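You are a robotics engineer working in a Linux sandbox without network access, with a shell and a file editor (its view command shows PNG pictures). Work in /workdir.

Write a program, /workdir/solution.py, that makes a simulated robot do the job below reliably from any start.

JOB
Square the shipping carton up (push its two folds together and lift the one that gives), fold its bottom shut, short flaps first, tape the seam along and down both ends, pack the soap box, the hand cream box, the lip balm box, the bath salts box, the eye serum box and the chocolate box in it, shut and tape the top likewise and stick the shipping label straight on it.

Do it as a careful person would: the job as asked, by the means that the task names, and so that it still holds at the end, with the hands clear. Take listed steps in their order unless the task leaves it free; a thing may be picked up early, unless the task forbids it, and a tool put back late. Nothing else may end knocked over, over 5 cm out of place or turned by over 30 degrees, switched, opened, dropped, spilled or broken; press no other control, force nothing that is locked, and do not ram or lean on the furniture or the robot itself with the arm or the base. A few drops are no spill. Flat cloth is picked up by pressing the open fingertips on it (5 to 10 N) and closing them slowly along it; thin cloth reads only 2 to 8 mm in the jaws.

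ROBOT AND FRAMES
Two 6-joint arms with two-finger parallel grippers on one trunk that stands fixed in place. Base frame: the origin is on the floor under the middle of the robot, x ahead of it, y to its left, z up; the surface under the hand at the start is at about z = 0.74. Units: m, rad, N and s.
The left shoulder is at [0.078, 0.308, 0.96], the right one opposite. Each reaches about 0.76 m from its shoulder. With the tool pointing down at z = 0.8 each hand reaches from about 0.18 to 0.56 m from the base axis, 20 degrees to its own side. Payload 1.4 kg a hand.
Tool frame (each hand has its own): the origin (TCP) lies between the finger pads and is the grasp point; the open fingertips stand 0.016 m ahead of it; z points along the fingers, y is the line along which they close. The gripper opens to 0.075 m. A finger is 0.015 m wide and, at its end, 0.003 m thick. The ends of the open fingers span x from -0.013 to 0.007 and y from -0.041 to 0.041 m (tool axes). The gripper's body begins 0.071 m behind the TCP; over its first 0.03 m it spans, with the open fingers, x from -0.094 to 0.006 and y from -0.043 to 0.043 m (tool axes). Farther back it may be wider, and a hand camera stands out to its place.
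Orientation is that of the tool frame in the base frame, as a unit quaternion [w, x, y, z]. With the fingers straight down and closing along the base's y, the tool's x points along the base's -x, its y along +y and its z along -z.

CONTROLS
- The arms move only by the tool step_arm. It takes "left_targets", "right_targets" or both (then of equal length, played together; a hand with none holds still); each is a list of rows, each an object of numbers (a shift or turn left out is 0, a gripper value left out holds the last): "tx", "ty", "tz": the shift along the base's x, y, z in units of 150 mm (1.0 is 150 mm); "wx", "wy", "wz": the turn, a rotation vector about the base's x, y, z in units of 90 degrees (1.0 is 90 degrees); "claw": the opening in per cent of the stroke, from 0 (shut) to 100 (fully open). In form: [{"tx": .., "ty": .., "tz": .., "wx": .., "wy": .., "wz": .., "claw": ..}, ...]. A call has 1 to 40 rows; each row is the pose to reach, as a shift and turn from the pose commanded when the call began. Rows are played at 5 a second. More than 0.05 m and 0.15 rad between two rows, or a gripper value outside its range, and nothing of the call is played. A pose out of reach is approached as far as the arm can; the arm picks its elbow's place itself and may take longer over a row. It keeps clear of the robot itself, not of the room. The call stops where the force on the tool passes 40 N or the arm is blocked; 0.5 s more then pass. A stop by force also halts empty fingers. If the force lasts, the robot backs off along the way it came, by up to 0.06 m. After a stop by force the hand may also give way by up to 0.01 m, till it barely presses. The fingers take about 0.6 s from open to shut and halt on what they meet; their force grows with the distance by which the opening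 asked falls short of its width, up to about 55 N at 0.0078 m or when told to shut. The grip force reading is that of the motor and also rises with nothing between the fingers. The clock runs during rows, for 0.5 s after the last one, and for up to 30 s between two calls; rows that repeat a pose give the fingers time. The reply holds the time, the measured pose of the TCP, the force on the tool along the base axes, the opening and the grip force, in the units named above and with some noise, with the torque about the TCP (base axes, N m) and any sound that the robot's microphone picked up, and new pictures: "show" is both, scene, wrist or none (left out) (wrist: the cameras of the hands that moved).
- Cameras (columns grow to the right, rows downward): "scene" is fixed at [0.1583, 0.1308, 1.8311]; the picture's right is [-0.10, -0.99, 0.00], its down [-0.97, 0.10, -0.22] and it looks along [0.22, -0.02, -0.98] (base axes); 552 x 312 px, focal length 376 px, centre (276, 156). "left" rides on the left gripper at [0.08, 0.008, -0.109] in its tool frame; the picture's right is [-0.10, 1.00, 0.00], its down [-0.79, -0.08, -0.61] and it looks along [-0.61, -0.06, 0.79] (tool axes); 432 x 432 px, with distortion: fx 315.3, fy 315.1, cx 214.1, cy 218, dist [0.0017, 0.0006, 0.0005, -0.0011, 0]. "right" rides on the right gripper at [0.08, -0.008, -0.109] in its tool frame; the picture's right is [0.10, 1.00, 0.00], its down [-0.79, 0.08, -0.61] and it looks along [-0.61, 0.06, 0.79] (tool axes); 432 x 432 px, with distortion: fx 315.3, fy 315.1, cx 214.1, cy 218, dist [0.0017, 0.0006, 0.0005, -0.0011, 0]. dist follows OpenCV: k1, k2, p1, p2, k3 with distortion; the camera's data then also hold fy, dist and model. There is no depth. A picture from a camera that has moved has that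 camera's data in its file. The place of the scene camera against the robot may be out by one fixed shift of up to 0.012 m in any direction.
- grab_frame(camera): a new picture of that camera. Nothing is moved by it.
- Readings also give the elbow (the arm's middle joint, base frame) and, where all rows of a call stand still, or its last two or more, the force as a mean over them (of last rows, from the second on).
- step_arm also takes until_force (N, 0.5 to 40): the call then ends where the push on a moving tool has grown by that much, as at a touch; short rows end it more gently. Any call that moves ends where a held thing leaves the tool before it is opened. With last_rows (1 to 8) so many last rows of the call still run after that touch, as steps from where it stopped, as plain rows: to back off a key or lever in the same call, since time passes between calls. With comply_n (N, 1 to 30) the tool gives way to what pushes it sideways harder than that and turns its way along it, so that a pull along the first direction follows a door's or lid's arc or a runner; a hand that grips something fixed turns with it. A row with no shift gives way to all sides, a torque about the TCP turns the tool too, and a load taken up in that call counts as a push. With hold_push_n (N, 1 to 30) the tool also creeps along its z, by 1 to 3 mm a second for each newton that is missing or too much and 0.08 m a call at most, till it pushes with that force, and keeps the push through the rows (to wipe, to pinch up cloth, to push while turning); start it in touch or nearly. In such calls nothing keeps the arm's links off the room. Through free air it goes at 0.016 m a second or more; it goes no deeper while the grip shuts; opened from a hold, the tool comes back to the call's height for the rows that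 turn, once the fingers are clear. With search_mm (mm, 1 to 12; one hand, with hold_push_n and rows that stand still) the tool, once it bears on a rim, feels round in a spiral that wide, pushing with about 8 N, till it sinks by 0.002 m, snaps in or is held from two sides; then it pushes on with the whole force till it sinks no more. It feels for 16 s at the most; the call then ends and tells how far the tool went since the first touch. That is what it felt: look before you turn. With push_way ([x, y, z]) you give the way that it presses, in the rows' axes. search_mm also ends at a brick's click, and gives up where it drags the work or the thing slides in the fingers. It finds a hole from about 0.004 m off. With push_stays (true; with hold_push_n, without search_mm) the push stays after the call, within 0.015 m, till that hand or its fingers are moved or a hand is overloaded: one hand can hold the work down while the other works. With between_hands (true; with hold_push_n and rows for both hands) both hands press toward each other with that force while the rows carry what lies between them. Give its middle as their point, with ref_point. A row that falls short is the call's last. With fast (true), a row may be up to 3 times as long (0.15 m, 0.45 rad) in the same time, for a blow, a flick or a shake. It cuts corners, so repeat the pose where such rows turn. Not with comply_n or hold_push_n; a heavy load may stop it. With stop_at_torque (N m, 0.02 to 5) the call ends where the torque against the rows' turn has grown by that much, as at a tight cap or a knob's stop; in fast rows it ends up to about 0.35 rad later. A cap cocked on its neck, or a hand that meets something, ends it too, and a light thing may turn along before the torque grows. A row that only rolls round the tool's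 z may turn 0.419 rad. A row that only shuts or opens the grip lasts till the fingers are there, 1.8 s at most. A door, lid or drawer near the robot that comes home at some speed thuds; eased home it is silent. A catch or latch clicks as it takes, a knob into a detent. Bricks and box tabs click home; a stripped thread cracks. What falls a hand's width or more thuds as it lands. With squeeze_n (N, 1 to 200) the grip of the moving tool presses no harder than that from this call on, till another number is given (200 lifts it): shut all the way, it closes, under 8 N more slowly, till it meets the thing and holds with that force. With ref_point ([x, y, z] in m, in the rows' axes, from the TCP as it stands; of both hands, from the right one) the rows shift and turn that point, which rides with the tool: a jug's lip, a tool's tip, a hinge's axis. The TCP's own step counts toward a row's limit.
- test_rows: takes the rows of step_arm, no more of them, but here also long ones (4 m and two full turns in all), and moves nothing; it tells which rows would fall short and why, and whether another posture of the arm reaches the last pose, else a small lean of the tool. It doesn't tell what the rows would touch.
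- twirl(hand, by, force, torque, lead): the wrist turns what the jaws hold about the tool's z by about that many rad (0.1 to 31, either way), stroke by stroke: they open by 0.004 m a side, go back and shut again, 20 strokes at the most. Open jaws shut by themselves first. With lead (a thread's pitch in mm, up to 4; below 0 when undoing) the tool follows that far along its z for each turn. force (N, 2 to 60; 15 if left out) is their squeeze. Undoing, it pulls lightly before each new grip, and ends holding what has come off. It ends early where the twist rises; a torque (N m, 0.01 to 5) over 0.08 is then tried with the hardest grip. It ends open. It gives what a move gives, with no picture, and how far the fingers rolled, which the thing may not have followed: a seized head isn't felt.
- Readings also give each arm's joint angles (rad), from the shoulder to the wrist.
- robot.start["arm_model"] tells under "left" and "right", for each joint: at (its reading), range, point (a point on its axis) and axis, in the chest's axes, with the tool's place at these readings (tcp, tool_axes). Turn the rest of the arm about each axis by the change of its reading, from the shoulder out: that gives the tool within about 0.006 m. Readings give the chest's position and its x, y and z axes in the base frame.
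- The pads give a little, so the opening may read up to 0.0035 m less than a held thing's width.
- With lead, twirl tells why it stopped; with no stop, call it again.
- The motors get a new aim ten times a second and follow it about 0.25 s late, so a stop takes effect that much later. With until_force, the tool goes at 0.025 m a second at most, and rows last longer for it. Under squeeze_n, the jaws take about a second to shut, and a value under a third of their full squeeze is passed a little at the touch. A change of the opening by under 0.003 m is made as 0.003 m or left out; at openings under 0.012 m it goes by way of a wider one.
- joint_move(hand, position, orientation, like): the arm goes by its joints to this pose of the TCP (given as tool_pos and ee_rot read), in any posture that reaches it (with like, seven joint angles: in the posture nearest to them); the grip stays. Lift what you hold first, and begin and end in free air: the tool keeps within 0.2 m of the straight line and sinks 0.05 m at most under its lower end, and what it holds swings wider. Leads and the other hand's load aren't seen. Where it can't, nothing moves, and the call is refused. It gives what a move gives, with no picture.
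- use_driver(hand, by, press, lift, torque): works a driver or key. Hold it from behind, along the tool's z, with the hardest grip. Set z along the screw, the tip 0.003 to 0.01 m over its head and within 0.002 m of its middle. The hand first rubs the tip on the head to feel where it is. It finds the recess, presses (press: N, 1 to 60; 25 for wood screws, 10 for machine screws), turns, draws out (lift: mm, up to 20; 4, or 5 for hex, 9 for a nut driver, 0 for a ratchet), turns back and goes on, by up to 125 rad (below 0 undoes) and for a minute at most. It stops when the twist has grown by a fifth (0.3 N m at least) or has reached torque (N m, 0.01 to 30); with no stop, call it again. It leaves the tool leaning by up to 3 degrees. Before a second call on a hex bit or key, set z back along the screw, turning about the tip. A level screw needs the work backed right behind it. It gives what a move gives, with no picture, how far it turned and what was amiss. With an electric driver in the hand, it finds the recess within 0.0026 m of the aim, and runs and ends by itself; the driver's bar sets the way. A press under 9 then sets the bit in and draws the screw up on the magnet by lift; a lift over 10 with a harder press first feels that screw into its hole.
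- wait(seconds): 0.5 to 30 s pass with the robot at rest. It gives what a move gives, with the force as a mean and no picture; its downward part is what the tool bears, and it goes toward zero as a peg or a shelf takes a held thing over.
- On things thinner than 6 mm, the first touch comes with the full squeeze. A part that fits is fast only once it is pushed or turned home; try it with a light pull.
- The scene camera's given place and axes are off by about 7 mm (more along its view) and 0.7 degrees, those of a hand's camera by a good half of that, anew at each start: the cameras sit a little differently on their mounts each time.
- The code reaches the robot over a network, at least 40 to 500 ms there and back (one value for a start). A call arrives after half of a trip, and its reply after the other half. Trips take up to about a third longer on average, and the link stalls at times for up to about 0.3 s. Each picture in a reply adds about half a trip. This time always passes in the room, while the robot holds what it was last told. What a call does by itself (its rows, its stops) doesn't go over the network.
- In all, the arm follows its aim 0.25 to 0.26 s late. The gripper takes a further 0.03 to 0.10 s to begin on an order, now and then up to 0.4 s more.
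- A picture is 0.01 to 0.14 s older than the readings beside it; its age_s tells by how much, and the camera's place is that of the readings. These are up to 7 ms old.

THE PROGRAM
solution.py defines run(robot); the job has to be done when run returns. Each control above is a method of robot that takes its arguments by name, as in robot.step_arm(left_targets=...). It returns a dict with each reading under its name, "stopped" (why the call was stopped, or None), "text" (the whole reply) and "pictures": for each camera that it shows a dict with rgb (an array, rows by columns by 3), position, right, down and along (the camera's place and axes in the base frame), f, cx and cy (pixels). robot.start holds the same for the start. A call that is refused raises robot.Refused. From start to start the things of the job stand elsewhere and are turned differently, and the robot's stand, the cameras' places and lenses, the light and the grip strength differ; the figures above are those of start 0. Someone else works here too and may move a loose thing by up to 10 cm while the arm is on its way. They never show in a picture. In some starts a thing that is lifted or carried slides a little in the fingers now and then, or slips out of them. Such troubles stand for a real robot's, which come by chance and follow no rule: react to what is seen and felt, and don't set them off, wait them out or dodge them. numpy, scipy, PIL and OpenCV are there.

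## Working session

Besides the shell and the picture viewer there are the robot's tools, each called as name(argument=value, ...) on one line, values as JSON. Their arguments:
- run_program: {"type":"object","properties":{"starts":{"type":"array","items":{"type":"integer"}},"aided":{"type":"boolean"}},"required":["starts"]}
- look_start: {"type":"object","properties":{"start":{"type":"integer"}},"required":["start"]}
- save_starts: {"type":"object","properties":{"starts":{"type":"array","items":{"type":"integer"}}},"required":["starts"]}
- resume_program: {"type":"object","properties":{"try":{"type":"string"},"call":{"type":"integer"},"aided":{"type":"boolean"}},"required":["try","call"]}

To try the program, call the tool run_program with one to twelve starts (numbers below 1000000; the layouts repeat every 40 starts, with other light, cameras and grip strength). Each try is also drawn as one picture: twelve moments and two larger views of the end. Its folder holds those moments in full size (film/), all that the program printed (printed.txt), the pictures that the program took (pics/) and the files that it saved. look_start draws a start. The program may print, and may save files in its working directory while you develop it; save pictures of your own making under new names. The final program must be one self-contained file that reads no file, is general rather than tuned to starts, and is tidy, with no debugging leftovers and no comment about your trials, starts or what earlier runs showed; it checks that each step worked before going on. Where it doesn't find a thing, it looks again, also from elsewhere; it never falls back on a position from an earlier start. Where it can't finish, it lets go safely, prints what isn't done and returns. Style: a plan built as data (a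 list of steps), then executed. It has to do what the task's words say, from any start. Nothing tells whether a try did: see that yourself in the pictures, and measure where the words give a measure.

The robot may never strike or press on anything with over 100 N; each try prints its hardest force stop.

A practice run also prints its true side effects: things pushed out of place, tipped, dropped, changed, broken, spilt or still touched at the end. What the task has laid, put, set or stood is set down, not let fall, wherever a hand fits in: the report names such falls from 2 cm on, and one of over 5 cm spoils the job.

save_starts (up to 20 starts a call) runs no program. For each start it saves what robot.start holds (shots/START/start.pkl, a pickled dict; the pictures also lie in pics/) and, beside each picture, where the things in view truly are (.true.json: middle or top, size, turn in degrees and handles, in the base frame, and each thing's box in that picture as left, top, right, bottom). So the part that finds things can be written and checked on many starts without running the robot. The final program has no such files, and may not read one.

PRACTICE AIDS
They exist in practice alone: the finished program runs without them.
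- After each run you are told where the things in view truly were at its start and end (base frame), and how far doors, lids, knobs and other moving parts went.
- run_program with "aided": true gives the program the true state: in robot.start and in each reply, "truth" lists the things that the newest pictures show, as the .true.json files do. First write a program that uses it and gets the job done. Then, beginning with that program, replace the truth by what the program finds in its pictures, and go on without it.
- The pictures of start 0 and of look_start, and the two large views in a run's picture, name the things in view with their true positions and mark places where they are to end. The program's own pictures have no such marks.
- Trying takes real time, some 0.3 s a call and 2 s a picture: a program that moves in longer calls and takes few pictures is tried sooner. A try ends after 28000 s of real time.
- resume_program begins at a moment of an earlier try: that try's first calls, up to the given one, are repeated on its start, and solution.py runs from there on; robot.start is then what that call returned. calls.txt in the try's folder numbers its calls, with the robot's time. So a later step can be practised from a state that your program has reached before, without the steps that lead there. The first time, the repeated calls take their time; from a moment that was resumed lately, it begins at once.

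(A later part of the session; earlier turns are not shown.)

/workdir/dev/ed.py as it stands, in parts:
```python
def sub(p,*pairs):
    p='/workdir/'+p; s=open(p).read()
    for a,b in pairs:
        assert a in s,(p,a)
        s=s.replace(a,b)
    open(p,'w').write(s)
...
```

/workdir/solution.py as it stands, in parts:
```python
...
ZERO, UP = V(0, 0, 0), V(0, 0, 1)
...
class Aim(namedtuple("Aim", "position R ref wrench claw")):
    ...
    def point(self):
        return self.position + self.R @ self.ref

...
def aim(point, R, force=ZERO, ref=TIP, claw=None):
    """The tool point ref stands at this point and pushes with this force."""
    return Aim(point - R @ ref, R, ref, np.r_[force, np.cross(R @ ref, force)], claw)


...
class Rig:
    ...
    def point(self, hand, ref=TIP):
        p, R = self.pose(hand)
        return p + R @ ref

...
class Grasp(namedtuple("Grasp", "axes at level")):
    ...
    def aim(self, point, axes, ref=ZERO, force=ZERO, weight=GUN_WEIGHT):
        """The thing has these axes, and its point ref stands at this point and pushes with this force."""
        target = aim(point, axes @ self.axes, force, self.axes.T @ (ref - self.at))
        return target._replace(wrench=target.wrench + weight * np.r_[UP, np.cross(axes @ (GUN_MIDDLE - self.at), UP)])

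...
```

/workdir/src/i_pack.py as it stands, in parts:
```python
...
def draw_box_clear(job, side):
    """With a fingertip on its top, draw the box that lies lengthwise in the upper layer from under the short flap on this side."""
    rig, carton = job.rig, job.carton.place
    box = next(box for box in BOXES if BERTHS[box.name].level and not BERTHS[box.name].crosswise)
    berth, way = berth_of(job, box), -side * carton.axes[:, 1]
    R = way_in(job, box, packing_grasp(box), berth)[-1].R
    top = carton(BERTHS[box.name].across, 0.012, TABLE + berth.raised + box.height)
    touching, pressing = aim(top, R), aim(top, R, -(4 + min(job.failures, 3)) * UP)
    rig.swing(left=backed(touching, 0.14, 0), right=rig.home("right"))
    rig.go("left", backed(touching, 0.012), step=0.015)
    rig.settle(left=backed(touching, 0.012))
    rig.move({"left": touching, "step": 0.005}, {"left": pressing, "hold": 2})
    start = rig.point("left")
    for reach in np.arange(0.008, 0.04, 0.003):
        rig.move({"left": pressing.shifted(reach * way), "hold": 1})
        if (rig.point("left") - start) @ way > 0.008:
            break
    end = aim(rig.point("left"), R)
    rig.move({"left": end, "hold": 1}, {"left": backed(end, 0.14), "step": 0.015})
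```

```bash
cd /workdir && cat > /tmp/e.py <<'EOF'
exec(open('dev/ed.py').read())
sub('src/i_pack.py',("-(4 + min(job.failures, 3)) * UP","-(6 + min(job.failures, 3)) * UP"),("@ way > 0.008:\n            break\n    end = aim(rig.point(\"left\"), R)","@ way > 0.011:\n            break\n    end = aim(rig.point(\"left\"), R)"))
EOF
python3 /tmp/e.py && python3 dev/lint.py; python3 dev/build.py final; wc -l solution.py; cp -r src /tmp/src_115; cp solution.py /tmp/solution_115.py; grep -n -i -E "start [0-9]|trial|debug|open\(|pickle|truth|print\(" solution.py | head -20; sed -n 1,60p solution.py
```

```text
2311 lines
2310 solution.py
597:                trial = score(x + scale * way)
598:                if trial > best:
599:                    x, best = x + scale * way, trial
1093:def lies_open(job):
1099:    if lies_open(job):
1172:    (push_past_square if lies_open(job) else open_sleeve)(job)
2283:        print(f"{step.name}: that did not work")
2285:        print(f"{step.name}: {trouble}")
2308:        print("Not done: " + "; ".join(step.name for step in left_over))
2310:        print("Done.")
"""Make up a shipping carton, pack it, tape it and label it, with two arms.

The arms' readings are off by some degrees, so the program first calibrates each arm
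against the flat carton and then plans in true coordinates.  The joints are springs of
known stiffness: a force is exerted by commanding a pose beyond the one to stand at.
Things are found by fitting their known shapes to the hand cameras' pictures.

Lengths are in metres, forces in newtons, joint angles in radians, all other angles in degrees.
"""
import itertools
import math
from collections import Counter, namedtuple

import cv2
import numpy as np
from scipy.optimize import least_squares
from scipy.spatial.transform import Rotation

HANDS = ("left", "right")
SIDE = {"left": 1, "right": -1}
TABLE = 0.74


class Trouble(Exception):
    """A step did not go as it should."""


# ---------------------------------------------------------------- geometry

def V(*values):
    return np.array(values, float)


def unit(v):
    return v / (np.linalg.norm(v) + 1e-12)


def cosd(angle):
    return math.cos(math.radians(angle))


def sind(angle):
    return math.sin(math.radians(angle))


def wrap(angle, period=360):
    return (angle + period / 2) % period - period / 2


def mix(a, b, share):
    return a + (b - a) * share


def ramp(x, zero, one):
    return np.clip((x - zero) / (one - zero), 0, 1)


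def rotation(vector):
    return cv2.Rodrigues(np.array(vector, float))[0]
```

```bash
cd /workdir && cat src/y_plan.py
```

```text
# ---------------------------------------------------------------- the plan

# After a failure the plan is taken up again so many steps back; a step that finds its work done does nothing.
Step = namedtuple("Step", "name action check arguments back", defaults=(None, (), 0))
TRIES = 7


def sealing(face):
    return [
        Step(f"fold the short {face} flaps", fold_short_flaps),
        Step(f"fold the long {face} flaps", fold_long_flaps, long_flaps_folded),
        Step("set the carton right", present_bare_end),
        Step(f"tape the {face} from one end", tape_end, back=1),
        Step("turn the carton round", present_bare_end),
        Step(f"tape the {face} from the other end", tape_end, back=1),
        Step(f"lay the gun down and inspect the {face} tape", park_gun, is_taped, back=4),
    ]


PLAN = [
    Step("calibrate the arms", calibrate),
    Step("find the things", take_stock),
    Step("clear the spot to work at", clear_spot),
    Step("bring the flat carton within easy reach", shift_flat),
    Step("square the carton up", square_up, is_square, back=1),
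    Step("stand it bottom up", stand_up, ready_to_fold),
    *sealing("bottom"),
    Step("turn the carton over", turn_over, is_top_up),
    Step("spread the short top flaps", spread_short_flaps, short_flaps_spread),
    *(Step(f"pack the {box.name}", pack, is_packed, (box,)) for box in BOXES),
    *sealing("top"),
    Step("put the tape gun back", restore_gun, gun_is_back),
    Step("take the label", take_label, holds_label),
    Step("lay the label on the carton", lay_label),
    Step("press the label down", press_label, is_labelled),
    Step("take the hands away", stand_clear),
]


def withdraw(job):
    """Draw the hands back and up out of whatever they were doing, and find the carton anew."""
    rig, stages, rests = job.rig, [{}, {}], {}
    rig.wait(1)
    for hand in HANDS:
        p, R = rig.pose(hand)
        if isinstance(job.held.get(hand), Grasp) and rig.opening(hand) < 0.012:
            del job.held[hand]
        start, height, grasp = aim(p, R, ref=ZERO), job.hinge + 0.11, job.held.get(hand)
        if grasp is None:
            start, rests[hand] = backed(start, 0.04, min(rig.opening(hand) + 0.012, STROKE)), rig.home(hand)
        elif hand == "right" and isinstance(grasp, Grasp):
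            start, rests[hand] = grasp.aim(p, R @ grasp.axes.T, grasp.at), gun_ready(job)
            height = max(1.03, height + p[2] - (p + R @ grasp.axes.T @ (ROLLER - grasp.at))[2])
        stages[0][hand], stages[1][hand] = start, start.shifted(max(height - start.position[2], 0) * UP)
    rig.move(*stages, step=0.02, may_stop=True)
    rig.swing(**rests)
    if job.carton and job.free_hands:
        look_at_carton(job)
        rig.swing(**{hand: rig.home(hand) for hand in job.free_hands})


def let_go(job):
    """Lay down what the hands hold, and take them away."""
    if isinstance(job.held.get("right"), Grasp):
        park_gun(job)
    if "left" in job.held:
        put_aside(job, min(BOXES, key=lambda box: abs(box.width - job.rig.opening("left"))))
    stand_clear(job)


def attempt(job, step):
    """Do a step and check it.  Returns whether it worked."""
    try:
        step.action(job, *step.arguments)
        if step.check is None or step.check(job, *step.arguments):
            return True
        print(f"{step.name}: that did not work")
    except (Trouble, job.rig.robot.Refused) as trouble:
        print(f"{step.name}: {trouble}")
    return False


def execute(job, number=0):
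    """Work through the plan.  Returns the steps that are not done."""
    failures = Counter()
    while number < len(PLAN) and failures[number] < TRIES:
        job.failures = failures[number]
        if attempt(job, PLAN[number]):
            number += 1
        else:
            failures[number] += 1
            attempt(job, Step("withdraw", withdraw))
            number -= PLAN[number].back * (failures[number] < TRIES)
    return PLAN[number:]


def run(robot):
    job = Job(robot)
    left_over = execute(job)
    if left_over:
        attempt(job, Step("let go", let_go))
        print("Not done: " + "; ".join(step.name for step in left_over))
    else:
        print("Done.")
```

run_program(starts=[208,209,211,212,213,214,215,216,217,218,220,221])

```text
start 208: the program ran to its end; ended at 1744 s after 638 calls; force stops 0; side effects: none; picture: runs/115_start208/film.png
truly, at the start (base frame, m): shipping carton middle [0.471, 0.225, 0.742], turned -83.0 degrees; soap box middle [0.407, 0.404, 0.754], turned -78.0 degrees; shipping carton inside top [0.43, 0.22, 0.818], turned -83.0 degrees; hand cream box middle [0.37, 0.532, 0.755], turned -74.0 degrees; lip balm box middle [0.522, 0.413, 0.752], turned -108.0 degrees; bath salts box middle [0.531, 0.547, 0.756], turned -106.0 degrees; eye serum box middle [0.625, 0.405, 0.756], turned -90.0 degrees; chocolate box middle [0.678, 0.488, 0.751], turned -66.0 degrees; shipping label middle [0.41, -0.317, 0.815], turned -89.0 degrees; shipping carton back bottom flap middle [0.404, 0.066, 0.751], turned to 0.0 degrees (shut 90.0, open 0.0); shipping carton left bottom flap middle [0.385, 0.25, 0.748], turned to 0.0 degrees (shut 90.0, open 0.0); shipping carton back wall middle [0.49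, 0.077, 0.751], turned to 178.0 degrees (shut 90.0, open 0.0); shipping carton front bottom flap middle [0.386, 0.215, 0.742], turned to 0.0 degrees (shut 90.0, open 0.0); blue tape gun middle [0.485, -0.108, 0.769], turned 0.0 degrees; shipping carton left wall middle [0.467, 0.26, 0.748], turned to 2.0 degrees (shut 90.0, open 0.0); shipping carton back top flap middle [0.575, 0.087, 0.751], turned to 0.0 degrees (shut 90.0, open 0.0)
truly, at the end (base frame, m): shipping carton middle [0.51, 0.123, 0.79], turned -74.0 degrees; shipping label middle [0.44, 0.108, 0.84], turned 17.0 degrees; shipping carton left top flap middle [0.416, 0.173, 0.834], turned to 89.9 degrees (shut 90.0, open 0.0); shipping carton back top flap middle [0.399, 0.092, 0.838], turned to 89.7 degrees (shut 90.0, open 0.0); shipping carton left wall middle [0.406, 0.21, 0.79], turned to 89.9 degrees (shut 90.0, open 0.0); shipping carton back wall middle [0.362, 0.081, 0.79], turned to 90.1 degrees (shut 90.0, open 0.0); shipping carton front top flap middle [0.473, 0.113, 0.838], turned to 90.3 degrees (shut 90.0, open 0.0); label feeder middle [0.436, -0.317, 0.777], turned -89.0 degrees; shipping carton right top flap middle [0.456, 0.031, 0.834], turned to 89.9 degrees (shut 90.0, open 0.0)
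truly, parts that move: shipping carton back bottom flap turns from 90 (shut) to 0 (open) degrees: 0 at the start, -20.1 to 90.3 on the way, 90 at the end; shipping carton left bottom flap turns from 90 (shut) to 0 (open) degrees: 0 at the start, 0 to 139.6 on the way, 89.7 at the end; shipping carton back wall turns from 90 (shut) to 0 (open) degrees: 178 at the start, 45 to 178 on the way, 90.1 at the end; shipping carton front bottom flap turns from 90 (shut) to 0 (open) degrees: 0 at the start, -1.5 to 90.3 on the way, 90 at the end; shipping carton left wall turns from 90 (shut) to 0 (open) degrees: 2 at the start, 2 to 135 on the way, 89.9 at the end; shipping carton back top flap turns from 90 (shut) to 0 (open) degrees: 0 at the start, -2.5 to 90.3 on the way, 89.7 at the end; shipping carton right bottom flap turns from 90 (shut) to 0 (open) degrees: -0 at the start, -0 to 139.4 on the way, 89.7 at the end; shipping carton left top flap turns from 90 (shut) to 0 (open) degrees: 0 at the start, -108.9 to 135.3 on the way, 89.9 at the end
tape the top from one end: the move was stopped: stopped in row 5 (right hand): the held thing left the tool; the commanded pose is now the measured one
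lay the gun down and inspect the top tape: that did not work
Done.

start 209: the program ran to its end; ended at 1357 s after 539 calls; force stops 0; side effects: none; picture: runs/115_start209/film.png
truly, at the start (base frame, m): shipping carton middle [0.511, 0.144, 0.742], turned -108.0 degrees; soap box middle [0.365, 0.255, 0.754], turned -113.0 degrees; hand cream box middle [0.364, 0.359, 0.755], turned -95.0 degrees; lip balm box middle [0.507, 0.331, 0.752], turned -73.0 degrees; bath salts box middle [0.497, 0.406, 0.756], turned -79.0 degrees; eye serum box middle [0.658, 0.323, 0.756], turned -74.0 degrees; chocolate box middle [0.659, 0.44, 0.751], turned -115.0 degrees; shipping carton back bottom flap middle [0.382, 0.029, 0.751], turned to 0.0 degrees (shut 90.0, open 0.0); shipping carton back wall middle [0.464, 0.002, 0.751], turned to 178.0 degrees (shut 90.0, open 0.0); shipping carton left bottom flap middle [0.443, 0.203, 0.748], turned to 0.0 degrees (shut 90.0, open 0.0); shipping carton front bottom flap middle [0.429, 0.171, 0.742], turned to 0.0 degrees (shut 90.0, open 0.0); shipping carton back top flap middle [0.546, -0.025, 0.751], turned to 0.0 degrees (shut 90.0, open 0.0); shipping carton left wall middle [0.522, 0.178, 0.748], turned to 2.0 degrees (shut 90.0, open 0.0); blue tape gun middle [0.483, -0.216, 0.769], turned 6.0 degrees; shipping carton front top flap middle [0.593, 0.117, 0.742], turned to 0.0 degrees (shut 90.0, open 0.0); shipping carton left top flap middle [0.6, 0.152, 0.748], turned to 0.0 degrees (shut 90.0, open 0.0)
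truly, at the end (base frame, m): shipping carton middle [0.489, 0.107, 0.79], turned -69.0 degrees; shipping label middle [0.42, 0.078, 0.84], turned 21.0 degrees; shipping carton left top flap middle [0.391, 0.148, 0.834], turned to 89.9 degrees (shut 90.0, open 0.0); shipping carton left wall middle [0.377, 0.184, 0.79], turned to 89.9 degrees (shut 90.0, open 0.0); shipping carton back top flap middle [0.381, 0.066, 0.838], turned to 90.1 degrees (shut 90.0, open 0.0); shipping carton back wall middle [0.345, 0.052, 0.79], turned to 90.1 degrees (shut 90.0, open 0.0); shipping carton front top flap middle [0.453, 0.093, 0.838], turned to 90.2 degrees (shut 90.0, open 0.0); shipping carton right top flap middle [0.443, 0.01, 0.834], turned to 89.9 degrees (shut 90.0, open 0.0); blue tape gun middle [0.478, -0.219, 0.769], turned 5.0 degrees; shipping carton right wall middle [0.456, -0.025, 0.79], turned to 89.9 degrees (shut 90.0, open 0.0)
truly, parts that move: shipping carton back bottom flap turns from 90 (shut) to 0 (open) degrees: 0 at the start, -18.4 to 90.3 on the way, 90 at the end; shipping carton back wall turns from 90 (shut) to 0 (open) degrees: 178 at the start, 45 to 178 on the way, 90.1 at the end; shipping carton left bottom flap turns from 90 (shut) to 0 (open) degrees: 0 at the start, 0 to 139.3 on the way, 89.7 at the end; shipping carton front bottom flap turns from 90 (shut) to 0 (open) degrees: 0 at the start, 0 to 90.3 on the way, 90 at the end; shipping carton back top flap turns from 90 (shut) to 0 (open) degrees: 0 at the start, -3 to 90.3 on the way, 90.1 at the end; shipping carton left wall turns from 90 (shut) to 0 (open) degrees: 2 at the start, 2 to 135 on the way, 89.9 at the end; shipping carton front top flap turns from 90 (shut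) to 0 (open) degrees: 0 at the start, 0 to 90.3 on the way, 90.2 at the end; shipping carton left top flap turns from 90 (shut) to 0 (open) degrees: 0 at the start, -108.4 to 135.2 on the way, 89.9 at the end
square the carton up: that did not work
Done.

start 211: the program ran to its end; ended at 1383 s after 505 calls; force stops 0; side effects: none; picture: runs/115_start211/film.png
truly, at the start (base frame, m): shipping carton middle [0.395, 0.098, 0.742], turned -91.0 degrees; soap box middle [0.293, 0.296, 0.754], turned -63.0 degrees; shipping carton inside top [0.352, 0.099, 0.818], turned -91.0 degrees; hand cream box middle [0.27, 0.397, 0.755], turned -118.0 degrees; lip balm box middle [0.411, 0.273, 0.752], turned -86.0 degrees; bath salts box middle [0.413, 0.391, 0.756], turned -115.0 degrees; eye serum box middle [0.532, 0.319, 0.756], turned -77.0 degrees; chocolate box middle [0.522, 0.398, 0.751], turned -74.0 degrees; shipping label middle [0.396, -0.417, 0.815], turned -99.0 degrees; shipping carton back bottom flap middle [0.307, -0.051, 0.751], turned to 0.0 degrees (shut 90.0, open 0.0); shipping carton front bottom flap middle [0.308, 0.099, 0.742], turned to 0.0 degrees (shut 90.0, open 0.0); shipping carton left bottom flap middle [0.312, 0.134, 0.748], turned to 0.0 degrees (shut 90.0, open 0.0); shipping carton back wall middle [0.393, -0.052, 0.751], turned to 178.0 degrees (shut 90.0, open 0.0); shipping carton left wall middle [0.395, 0.133, 0.748], turned to 2.0 degrees (shut 90.0, open 0.0); shipping carton back top flap middle [0.48, -0.052, 0.751], turned to 0.0 degrees (shut 90.0, open 0.0); shipping carton front top flap middle [0.481, 0.097, 0.742], turned to 0.0 degrees (shut 90.0, open 0.0)
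truly, at the end (base frame, m): shipping carton middle [0.478, 0.066, 0.79], turned -68.0 degrees; shipping label middle [0.408, 0.04, 0.84], turned 21.0 degrees; shipping carton left top flap middle [0.379, 0.106, 0.834], turned to 90.0 degrees (shut 90.0, open 0.0); shipping carton left wall middle [0.365, 0.141, 0.79], turned to 89.9 degrees (shut 90.0, open 0.0); shipping carton back top flap middle [0.371, 0.023, 0.838], turned to 90.1 degrees (shut 90.0, open 0.0); blue tape gun middle [0.38, -0.265, 0.769], turned 3.0 degrees; shipping carton back wall middle [0.336, 0.009, 0.79], turned to 90.1 degrees (shut 90.0, open 0.0); shipping carton front top flap middle [0.443, 0.052, 0.838], turned to 90.3 degrees (shut 90.0, open 0.0); shipping carton right top flap middle [0.435, -0.031, 0.834], turned to 90.0 degrees (shut 90.0, open 0.0); shipping carton right wall middle [0.449, -0.066, 0.79], turned to 89.9 degrees (shut 90.0, open 0.0); shipping carton back bottom flap middle [0.371, 0.023, 0.742], turned to 90.0 degrees (shut 90.0, open 0.0); label feeder middle [0.421, -0.421, 0.777], turned -99.0 degrees
truly, parts that move: shipping carton back bottom flap turns from 90 (shut) to 0 (open) degrees: 0 at the start, -19.3 to 90.3 on the way, 90 at the end; shipping carton front bottom flap turns from 90 (shut) to 0 (open) degrees: 0 at the start, 0 to 90.3 on the way, 90 at the end; shipping carton left bottom flap turns from 90 (shut) to 0 (open) degrees: 0 at the start, 0 to 139.9 on the way, 89.7 at the end; shipping carton back wall turns from 90 (shut) to 0 (open) degrees: 178 at the start, 45 to 178 on the way, 90.1 at the end; shipping carton left wall turns from 90 (shut) to 0 (open) degrees: 2 at the start, 2 to 135 on the way, 89.9 at the end; shipping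 carton back top flap turns from 90 (shut) to 0 (open) degrees: 0 at the start, -2.2 to 90.3 on the way, 90.1 at the end; shipping carton front top flap turns from 90 (shut) to 0 (open) degrees: 0 at the start, 0 to 90.3 on the way, 90.3 at the end; shipping carton right bottom flap turns from 90 (shut) to 0 (open) degrees: -0 at the start, -0 to 138.6 on the way, 89.7 at the end
Done.

start 212: the program ran to its end; ended at 1498 s after 538 calls; force stops 0; side effects: none; picture: runs/115_start212/film.png
truly, at the start (base frame, m): shipping carton middle [0.48, 0.234, 0.742], turned -75.0 degrees; soap box middle [0.419, 0.403, 0.754], turned -89.0 degrees; shipping carton inside top [0.44, 0.223, 0.818], turned -75.0 degrees; hand cream box middle [0.508, 0.593, 0.755], turned -91.0 degrees; lip balm box middle [0.525, 0.425, 0.752], turned -82.0 degrees; bath salts box middle [0.494, 0.513, 0.756], turned -88.0 degrees; eye serum box middle [0.633, 0.438, 0.756], turned -110.0 degrees; chocolate box middle [0.619, 0.522, 0.751], turned -103.0 degrees; shipping label middle [0.559, -0.322, 0.815], turned -76.0 degrees; shipping carton back bottom flap middle [0.435, 0.067, 0.751], turned to 0.0 degrees (shut 90.0, open 0.0); shipping carton right bottom flap middle [0.447, 0.034, 0.744], turned to -0.0 degrees (shut 90.0, open 0.0); shipping carton left bottom flap middle [0.392, 0.247, 0.748], turned to 0.0 degrees (shut 90.0, open 0.0); shipping carton front bottom flap middle [0.397, 0.212, 0.742], turned to 0.0 degrees (shut 90.0, open 0.0); shipping carton back wall middle [0.518, 0.089, 0.751], turned to 178.0 degrees (shut 90.0, open 0.0); shipping carton left wall middle [0.471, 0.268, 0.748], turned to 2.0 degrees (shut 90.0, open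 0.0); shipping carton left top flap middle [0.551, 0.288, 0.748], turned to 0.0 degrees (shut 90.0, open 0.0)
truly, at the end (base frame, m): shipping carton middle [0.49, 0.127, 0.79], turned -69.0 degrees; shipping label middle [0.423, 0.1, 0.84], turned 21.0 degrees; shipping carton left top flap middle [0.391, 0.168, 0.834], turned to 89.9 degrees (shut 90.0, open 0.0); shipping carton back top flap middle [0.382, 0.085, 0.838], turned to 90.2 degrees (shut 90.0, open 0.0); shipping carton left wall middle [0.378, 0.203, 0.79], turned to 90.0 degrees (shut 90.0, open 0.0); shipping carton back wall middle [0.346, 0.071, 0.79], turned to 90.0 degrees (shut 90.0, open 0.0); shipping carton front top flap middle [0.454, 0.113, 0.838], turned to 90.2 degrees (shut 90.0, open 0.0); shipping carton right top flap middle [0.445, 0.03, 0.834], turned to 89.9 degrees (shut 90.0, open 0.0); shipping carton right wall middle [0.458, -0.005, 0.79], turned to 90.0 degrees (shut 90.0, open 0.0)
truly, parts that move: shipping carton back bottom flap turns from 90 (shut) to 0 (open) degrees: 0 at the start, -20 to 90.3 on the way, 90 at the end; shipping carton right bottom flap turns from 90 (shut) to 0 (open) degrees: -0 at the start, -0 to 138.6 on the way, 89.7 at the end; shipping carton left bottom flap turns from 90 (shut) to 0 (open) degrees: 0 at the start, 0 to 138.4 on the way, 89.7 at the end; shipping carton front bottom flap turns from 90 (shut) to 0 (open) degrees: 0 at the start, -0.3 to 90.4 on the way, 90 at the end; shipping carton back wall turns from 90 (shut) to 0 (open) degrees: 178 at the start, 45 to 178 on the way, 90 at the end; shipping carton left wall turns from 90 (shut) to 0 (open) degrees: 2 at the start, 2 to 135 on the way, 90 at the end; shipping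 carton left top flap turns from 90 (shut) to 0 (open) degrees: 0 at the start, -113.4 to 135.2 on the way, 89.9 at the end; shipping carton front top flap turns from 90 (shut) to 0 (open) degrees: 0 at the start, 0 to 90.4 on the way, 90.2 at the end
pack the bath salts box: the bath salts box is not between the fingers
Done.

start 213: the program ran to its end; ended at 1592 s after 575 calls; force stops 1, the hardest at 40 N; side effects: none; picture: runs/115_start213/film.png
truly, at the start (base frame, m): shipping carton middle [0.485, 0.11, 0.742], turned -90.0 degrees; soap box middle [0.39, 0.31, 0.754], turned -86.0 degrees; shipping carton inside top [0.443, 0.11, 0.818], turned -90.0 degrees; hand cream box middle [0.39, 0.405, 0.755], turned -95.0 degrees; lip balm box middle [0.512, 0.31, 0.752], turned -93.0 degrees; bath salts box middle [0.512, 0.405, 0.756], turned -84.0 degrees; eye serum box middle [0.634, 0.31, 0.756], turned -88.0 degrees; chocolate box middle [0.634, 0.405, 0.751], turned -94.0 degrees; shipping label middle [0.47, -0.41, 0.815], turned -90.0 degrees; shipping carton back bottom flap middle [0.399, -0.04, 0.751], turned to 0.0 degrees (shut 90.0, open 0.0); shipping carton front bottom flap middle [0.399, 0.11, 0.742], turned to 0.0 degrees (shut 90.0, open 0.0); shipping carton left bottom flap middle [0.403, 0.145, 0.748], turned to 0.0 degrees (shut 90.0, open 0.0); shipping carton back wall middle [0.485, -0.04, 0.751], turned to 178.0 degrees (shut 90.0, open 0.0); shipping carton left wall middle [0.485, 0.145, 0.748], turned to 2.0 degrees (shut 90.0, open 0.0); flat cocoa foundation bottle middle [0.53, 0.66, 0.787], turned -99.0 degrees; shipping carton back top flap middle [0.571, -0.04, 0.751], turned to 0.0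 degrees (shut 90.0, open 0.0)
truly, at the end (base frame, m): shipping carton middle [0.502, 0.086, 0.79], turned -76.0 degrees; shipping label middle [0.428, 0.071, 0.84], turned 14.0 degrees; shipping carton left top flap middle [0.41, 0.139, 0.834], turned to 89.9 degrees (shut 90.0, open 0.0); shipping carton back top flap middle [0.39, 0.058, 0.838], turned to 90.0 degrees (shut 90.0, open 0.0); shipping carton left wall middle [0.401, 0.176, 0.79], turned to 89.7 degrees (shut 90.0, open 0.0); shipping carton back wall middle [0.353, 0.049, 0.79], turned to 90.3 degrees (shut 90.0, open 0.0); shipping carton front top flap middle [0.465, 0.077, 0.838], turned to 90.2 degrees (shut 90.0, open 0.0); shipping carton right top flap middle [0.445, -0.004, 0.834], turned to 89.9 degrees (shut 90.0, open 0.0); shipping carton right wall middle [0.454, -0.041, 0.79], turned to 89.7 degrees (shut 90.0, open 0.0)
truly, parts that move: shipping carton back bottom flap turns from 90 (shut) to 0 (open) degrees: 0 at the start, -19.7 to 90.3 on the way, 90 at the end; shipping carton front bottom flap turns from 90 (shut) to 0 (open) degrees: 0 at the start, -1.5 to 90.3 on the way, 90 at the end; shipping carton left bottom flap turns from 90 (shut) to 0 (open) degrees: 0 at the start, 0 to 138.4 on the way, 89.7 at the end; shipping carton back wall turns from 90 (shut) to 0 (open) degrees: 178 at the start, 45 to 178 on the way, 90.3 at the end; shipping carton left wall turns from 90 (shut) to 0 (open) degrees: 2 at the start, 2 to 135 on the way, 89.7 at the end; shipping carton back top flap turns from 90 (shut) to 0 (open) degrees: 0 at the start, -1.3 to 90.3 on the way, 90 at the end; shipping carton right bottom flap turns from 90 (shut) to 0 (open) degrees: -0 at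 the start, -0 to 138.8 on the way, 89.7 at the end; shipping carton left top flap turns from 90 (shut) to 0 (open) degrees: 0 at the start, -111.3 to 135.3 on the way, 89.9 at the end
set the carton right: the move was stopped: stopped in row 5 (right hand): the held thing left the tool; the commanded pose is now the measured one
turn the carton round: the move was stopped: stopped in row 16 (left hand): the force on the tool passed its limit at 40 N (the readings are from after the stop); the commanded pose is now the measured one
Done.

start 214: the program ran to its end; ended at 1469 s after 506 calls; force stops 0; side effects: none; picture: runs/115_start214/film.png
truly, at the start (base frame, m): shipping carton middle [0.435, 0.158, 0.742], turned -123.0 degrees; soap box middle [0.27, 0.349, 0.754], turned -84.0 degrees; shipping carton inside top [0.4, 0.181, 0.818], turned -123.0 degrees; hand cream box middle [0.306, 0.45, 0.755], turned -65.0 degrees; lip balm box middle [0.427, 0.354, 0.752], turned -106.0 degrees; bath salts box middle [0.426, 0.428, 0.756], turned -88.0 degrees; eye serum box middle [0.526, 0.35, 0.756], turned -95.0 degrees; chocolate box middle [0.445, 0.534, 0.751], turned -95.0 degrees; shipping label middle [0.351, -0.355, 0.815], turned -90.0 degrees; shipping carton back bottom flap middle [0.281, 0.08, 0.751], turned to 0.0 degrees (shut 90.0, open 0.0); shipping carton back wall middle [0.353, 0.032, 0.751], turned to 178.0 degrees (shut 90.0, open 0.0); shipping carton back top flap middle [0.425, -0.015, 0.751], turned to 0.0 degrees (shut 90.0, open 0.0); shipping carton front bottom flap middle [0.363, 0.205, 0.742], turned to 0.0 degrees (shut 90.0, open 0.0); shipping carton left bottom flap middle [0.386, 0.232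, 0.748], turned to 0.0 degrees (shut 90.0, open 0.0); shipping carton left wall middle [0.455, 0.187, 0.748], turned to 2.0 degrees (shut 90.0, open 0.0); shipping carton front top flap middle [0.507, 0.11, 0.742], turned to 0.0 degrees (shut 90.0, open 0.0)
truly, at the end (base frame, m): shipping carton middle [0.489, 0.129, 0.79], turned -69.0 degrees; shipping label middle [0.418, 0.11, 0.84], turned 21.0 degrees; shipping carton left top flap middle [0.391, 0.171, 0.834], turned to 89.9 degrees (shut 90.0, open 0.0); shipping carton back top flap middle [0.381, 0.088, 0.838], turned to 90.0 degrees (shut 90.0, open 0.0); shipping carton left wall middle [0.378, 0.207, 0.79], turned to 89.9 degrees (shut 90.0, open 0.0); shipping carton back wall middle [0.345, 0.075, 0.79], turned to 90.1 degrees (shut 90.0, open 0.0); shipping carton front top flap middle [0.453, 0.115, 0.838], turned to 90.3 degrees (shut 90.0, open 0.0); label feeder middle [0.377, -0.356, 0.777], turned -90.0 degrees; shipping carton right top flap middle [0.443, 0.033, 0.834], turned to 89.9 degrees (shut 90.0, open 0.0); blue tape gun middle [0.449, -0.196, 0.769], turned -2.0 degrees
truly, parts that move: shipping carton back bottom flap turns from 90 (shut) to 0 (open) degrees: 0 at the start, -19.7 to 90.3 on the way, 90 at the end; shipping carton back wall turns from 90 (shut) to 0 (open) degrees: 178 at the start, 45 to 178 on the way, 90.1 at the end; shipping carton back top flap turns from 90 (shut) to 0 (open) degrees: 0 at the start, -1.2 to 90.3 on the way, 90 at the end; shipping carton front bottom flap turns from 90 (shut) to 0 (open) degrees: 0 at the start, 0 to 90.3 on the way, 90 at the end; shipping carton left bottom flap turns from 90 (shut) to 0 (open) degrees: 0 at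 the start, 0 to 139 on the way, 89.7 at the end; shipping carton left wall turns from 90 (shut) to 0 (open) degrees: 2 at the start, 2 to 135 on the way, 89.9 at the end; shipping carton front top flap turns from 90 (shut) to 0 (open) degrees: 0 at the start, -0.6 to 90.4 on the way, 90.3 at the end; shipping carton right bottom flap turns from 90 (shut) to 0 (open) degrees: -0 at the start, -0 to 138.7 on the way, 89.7 at the end
Done.

start 215: the program ran to its end; ended at 1492 s after 579 calls; force stops 0; side effects: none; picture: runs/115_start215/film.png
truly, at the start (base frame, m): shipping carton middle [0.474, 0.0, 0.742], turned -87.0 degrees; soap box middle [0.265, 0.207, 0.754], turned -117.0 degrees; shipping carton inside top [0.432, -0.002, 0.818], turned -87.0 degrees; hand cream box middle [0.34, 0.381, 0.755], turned -105.0 degrees; lip balm box middle [0.412, 0.208, 0.752], turned -79.0 degrees; bath salts box middle [0.415, 0.282, 0.756], turned -72.0 degrees; eye serum box middle [0.524, 0.171, 0.756], turned -84.0 degrees; chocolate box middle [0.6, 0.301, 0.751], turned -107.0 degrees; shipping label middle [0.38, -0.521, 0.815], turned -84.0 degrees; shipping carton front bottom flap middle [0.387, -0.005, 0.742], turned to 0.0 degrees (shut 90.0, open 0.0); shipping carton left bottom flap middle [0.39, 0.031, 0.748], turned to 0.0 degrees (shut 90.0, open 0.0); shipping carton back bottom flap middle [0.395, -0.154, 0.751], turned to 0.0 degrees (shut 90.0, open 0.0); shipping carton left wall middle [0.472, 0.035, 0.748], turned to 2.0 degrees (shut 90.0, open 0.0); shipping carton back wall middle [0.481, -0.15, 0.751], turned to 178.0 degrees (shut 90.0, open 0.0); shipping carton left top flap middle [0.554, 0.039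, 0.748], turned to 0.0 degrees (shut 90.0, open 0.0); shipping carton front top flap middle [0.56, 0.004, 0.742], turned to 0.0 degrees (shut 90.0, open 0.0)
truly, at the end (base frame, m): shipping carton middle [0.487, 0.047, 0.79], turned -83.0 degrees; shipping label middle [0.413, 0.039, 0.84], turned 7.0 degrees; shipping carton left top flap middle [0.402, 0.111, 0.834], turned to 89.9 degrees (shut 90.0, open 0.0); shipping carton back top flap middle [0.372, 0.034, 0.838], turned to 90.0 degrees (shut 90.0, open 0.0); shipping carton left wall middle [0.398, 0.149, 0.79], turned to 89.9 degrees (shut 90.0, open 0.0); shipping carton back wall middle [0.335, 0.029, 0.79], turned to 90.1 degrees (shut 90.0, open 0.0); shipping carton right top flap middle [0.419, -0.035, 0.834], turned to 89.9 degrees (shut 90.0, open 0.0); shipping carton right wall middle [0.424, -0.073, 0.79], turned to 89.9 degrees (shut 90.0, open 0.0); shipping carton front top flap middle [0.449, 0.042, 0.838], turned to 90.2 degrees (shut 90.0, open 0.0); blue tape gun middle [0.429, -0.364, 0.769], turned 0.0 degrees
truly, parts that move: shipping carton front bottom flap turns from 90 (shut) to 0 (open) degrees: 0 at the start, 0 to 90.3 on the way, 90 at the end; shipping carton left bottom flap turns from 90 (shut) to 0 (open) degrees: 0 at the start, 0 to 137.5 on the way, 89.7 at the end; shipping carton back bottom flap turns from 90 (shut) to 0 (open) degrees: 0 at the start, -20 to 90.3 on the way, 90 at the end; shipping carton left wall turns from 90 (shut) to 0 (open) degrees: 2 at the start, 2 to 135 on the way, 89.9 at the end; shipping carton back wall turns from 90 (shut) to 0 (open) degrees: 178 at the start, 45 to 178 on the way, 90.1 at the end; shipping carton left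 top flap turns from 90 (shut) to 0 (open) degrees: 0 at the start, -111.7 to 135.3 on the way, 89.9 at the end; shipping carton front top flap turns from 90 (shut) to 0 (open) degrees: 0 at the start, -0.2 to 90.3 on the way, 90.2 at the end; shipping carton right bottom flap turns from 90 (shut) to 0 (open) degrees: -0 at the start, -0 to 138.5 on the way, 89.7 at the end
Done.

start 216: the program ran to its end; ended at 1505 s after 587 calls; force stops 0; side effects: none; picture: runs/115_start216/film.png
truly, at the start (base frame, m): shipping carton middle [0.421, 0.138, 0.742], turned -81.0 degrees; soap box middle [0.26, 0.311, 0.754], turned -99.0 degrees; shipping carton inside top [0.379, 0.131, 0.818], turned -81.0 degrees; hand cream box middle [0.263, 0.383, 0.755], turned -91.0 degrees; lip balm box middle [0.467, 0.311, 0.752], turned -68.0 degrees; bath salts box middle [0.424, 0.41, 0.756], turned -76.0 degrees; eye serum box middle [0.58, 0.314, 0.756], turned -70.0 degrees; chocolate box middle [0.541, 0.453, 0.751], turned -104.0 degrees; shipping label middle [0.385, -0.411, 0.815], turned -93.0 degrees; shipping carton back bottom flap middle [0.36, -0.024, 0.751], turned to 0.0 degrees (shut 90.0, open 0.0); shipping carton front bottom flap middle [0.336, 0.124, 0.742], turned to 0.0 degrees (shut 90.0, open 0.0); shipping carton left bottom flap middle [0.334, 0.159, 0.748], turned to 0.0 degrees (shut 90.0, open 0.0); shipping carton right bottom flap middle [0.37, -0.058, 0.744], turned to -0.0 degrees (shut 90.0, open 0.0); shipping carton back wall middle [0.445, -0.01, 0.751], turned to 178.0 degrees (shut 90.0, open 0.0); shipping carton left wall middle [0.415, 0.173, 0.748], turned to 2.0 degrees (shut 90.0, open 0.0);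 shipping carton back top flap middle [0.53, 0.004, 0.751], turned to 0.0 degrees (shut 90.0, open 0.0)
truly, at the end (base frame, m): shipping carton middle [0.485, 0.082, 0.79], turned -82.0 degrees; shipping label middle [0.408, 0.073, 0.84], turned 8.0 degrees; shipping carton left top flap middle [0.398, 0.144, 0.834], turned to 89.9 degrees (shut 90.0, open 0.0); shipping carton back top flap middle [0.37, 0.065, 0.838], turned to 90.1 degrees (shut 90.0, open 0.0); shipping carton left wall middle [0.392, 0.181, 0.79], turned to 90.1 degrees (shut 90.0, open 0.0); shipping carton back wall middle [0.333, 0.06, 0.79], turned to 89.9 degrees (shut 90.0, open 0.0); blue tape gun middle [0.377, -0.229, 0.769], turned 10.0 degrees; shipping carton front top flap middle [0.447, 0.076, 0.838], turned to 90.2 degrees (shut 90.0, open 0.0); shipping carton right top flap middle [0.419, -0.002, 0.834], turned to 89.9 degrees (shut 90.0, open 0.0); shipping carton right wall middle [0.425, -0.04, 0.79], turned to 90.1 degrees (shut 90.0, open 0.0); label feeder middle [0.411, -0.412, 0.777], turned -93.0 degrees
truly, parts that move: shipping carton back bottom flap turns from 90 (shut) to 0 (open) degrees: 0 at the start, -19.1 to 90.3 on the way, 90 at the end; shipping carton front bottom flap turns from 90 (shut) to 0 (open) degrees: 0 at the start, 0 to 90.3 on the way, 90 at the end; shipping carton left bottom flap turns from 90 (shut) to 0 (open) degrees: 0 at the start, 0 to 139.1 on the way, 89.7 at the end; shipping carton right bottom flap turns from 90 (shut) to 0 (open) degrees: -0 at the start, -0 to 139 on the way, 89.7 at the end; shipping carton back wall turns from 90 (shut) to 0 (open) degrees: 178 at the start, 45 to 178 on the way, 89.9 at the end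; shipping carton left wall turns from 90 (shut) to 0 (open) degrees: 2 at the start, 2 to 135 on the way, 90.1 at the end; shipping carton back top flap turns from 90 (shut) to 0 (open) degrees: 0 at the start, -1.4 to 90.3 on the way, 90.1 at the end; shipping carton left top flap turns from 90 (shut) to 0 (open) degrees: 0 at the start, -110.1 to 135.3 on the way, 89.9 at the end
fold the short top flaps: a short flap did not go far enough down
Done.

start 217: the program ran to its end; ended at 1700 s after 623 calls; force stops 1, the hardest at 40 N; side effects: none; picture: runs/115_start217/film.png
truly, at the start (base frame, m): shipping carton middle [0.498, -0.02, 0.742], turned -84.0 degrees; soap box middle [0.394, 0.202, 0.754], turned -84.0 degrees; shipping carton inside top [0.456, -0.024, 0.818], turned -84.0 degrees; hand cream box middle [0.386, 0.358, 0.755], turned -70.0 degrees; lip balm box middle [0.506, 0.174, 0.752], turned -75.0 degrees; bath salts box middle [0.502, 0.301, 0.756], turned -65.0 degrees; eye serum box middle [0.644, 0.183, 0.756], turned -75.0 degrees; chocolate box middle [0.616, 0.339, 0.751], turned -93.0 degrees; shipping label middle [0.487, -0.523, 0.815], turned -91.0 degrees; shipping carton front bottom flap middle [0.412, -0.028, 0.742], turned to 0.0 degrees (shut 90.0, open 0.0); shipping carton left bottom flap middle [0.412, 0.007, 0.748], turned to 0.0 degrees (shut 90.0, open 0.0); shipping carton back bottom flap middle [0.427, -0.178, 0.751], turned to 0.0 degrees (shut 90.0, open 0.0); shipping carton left wall middle [0.494, 0.015, 0.748], turned to 2.0 degrees (shut 90.0, open 0.0); shipping carton back wall middle [0.513, -0.169, 0.751], turned to 178.0 degrees (shut 90.0, open 0.0); flat cocoa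 foundation bottle middle [0.53, 0.56, 0.787], turned -99.0 degrees; shipping carton left top flap middle [0.576, 0.024, 0.748], turned to 0.0 degrees (shut 90.0, open 0.0)
truly, at the end (base frame, m): shipping carton middle [0.511, 0.045, 0.79], turned -86.0 degrees; shipping label middle [0.44, 0.041, 0.841], turned 5.0 degrees; shipping carton left top flap middle [0.43, 0.113, 0.834], turned to 89.9 degrees (shut 90.0, open 0.0); shipping carton back top flap middle [0.396, 0.037, 0.838], turned to 89.9 degrees (shut 90.0, open 0.0); shipping carton left wall middle [0.427, 0.152, 0.79], turned to 89.8 degrees (shut 90.0, open 0.0); shipping carton back wall middle [0.358, 0.035, 0.79], turned to 90.2 degrees (shut 90.0, open 0.0); shipping carton right top flap middle [0.439, -0.034, 0.834], turned to 89.9 degrees (shut 90.0, open 0.0); shipping carton right wall middle [0.442, -0.072, 0.79], turned to 89.8 degrees (shut 90.0, open 0.0); shipping carton front top flap middle [0.473, 0.043, 0.838], turned to 90.2 degrees (shut 90.0, open 0.0)
truly, parts that move: shipping carton front bottom flap turns from 90 (shut) to 0 (open) degrees: 0 at the start, -1.5 to 90.3 on the way, 90 at the end; shipping carton left bottom flap turns from 90 (shut) to 0 (open) degrees: 0 at the start, 0 to 138.5 on the way, 89.7 at the end; shipping carton back bottom flap turns from 90 (shut) to 0 (open) degrees: 0 at the start, -20 to 90.3 on the way, 90 at the end; shipping carton left wall turns from 90 (shut) to 0 (open) degrees: 2 at the start, 2 to 135 on the way, 89.8 at the end; shipping carton back wall turns from 90 (shut) to 0 (open) degrees: 178 at the start, 45 to 178 on the way, 90.2 at the end; shipping carton left top flap turns from 90 (shut) to 0 (open) degrees: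 0 at the start, -108.5 to 135.3 on the way, 89.9 at the end; shipping carton right bottom flap turns from 90 (shut) to 0 (open) degrees: -0 at the start, -0 to 138.7 on the way, 89.7 at the end; shipping carton front top flap turns from 90 (shut) to 0 (open) degrees: 0 at the start, 0 to 90.3 on the way, 90.2 at the end
fold the short top flaps: a short flap did not go far enough down
turn the carton round: the move was stopped: stopped in row 19 (left hand): the force on the tool passed its limit at 40 N (the readings are from after the stop); the commanded pose is now the measured one
Done.

start 218: the program ran to its end; ended at 1551 s after 546 calls; force stops 0; side effects: none; picture: runs/115_start218/film.png
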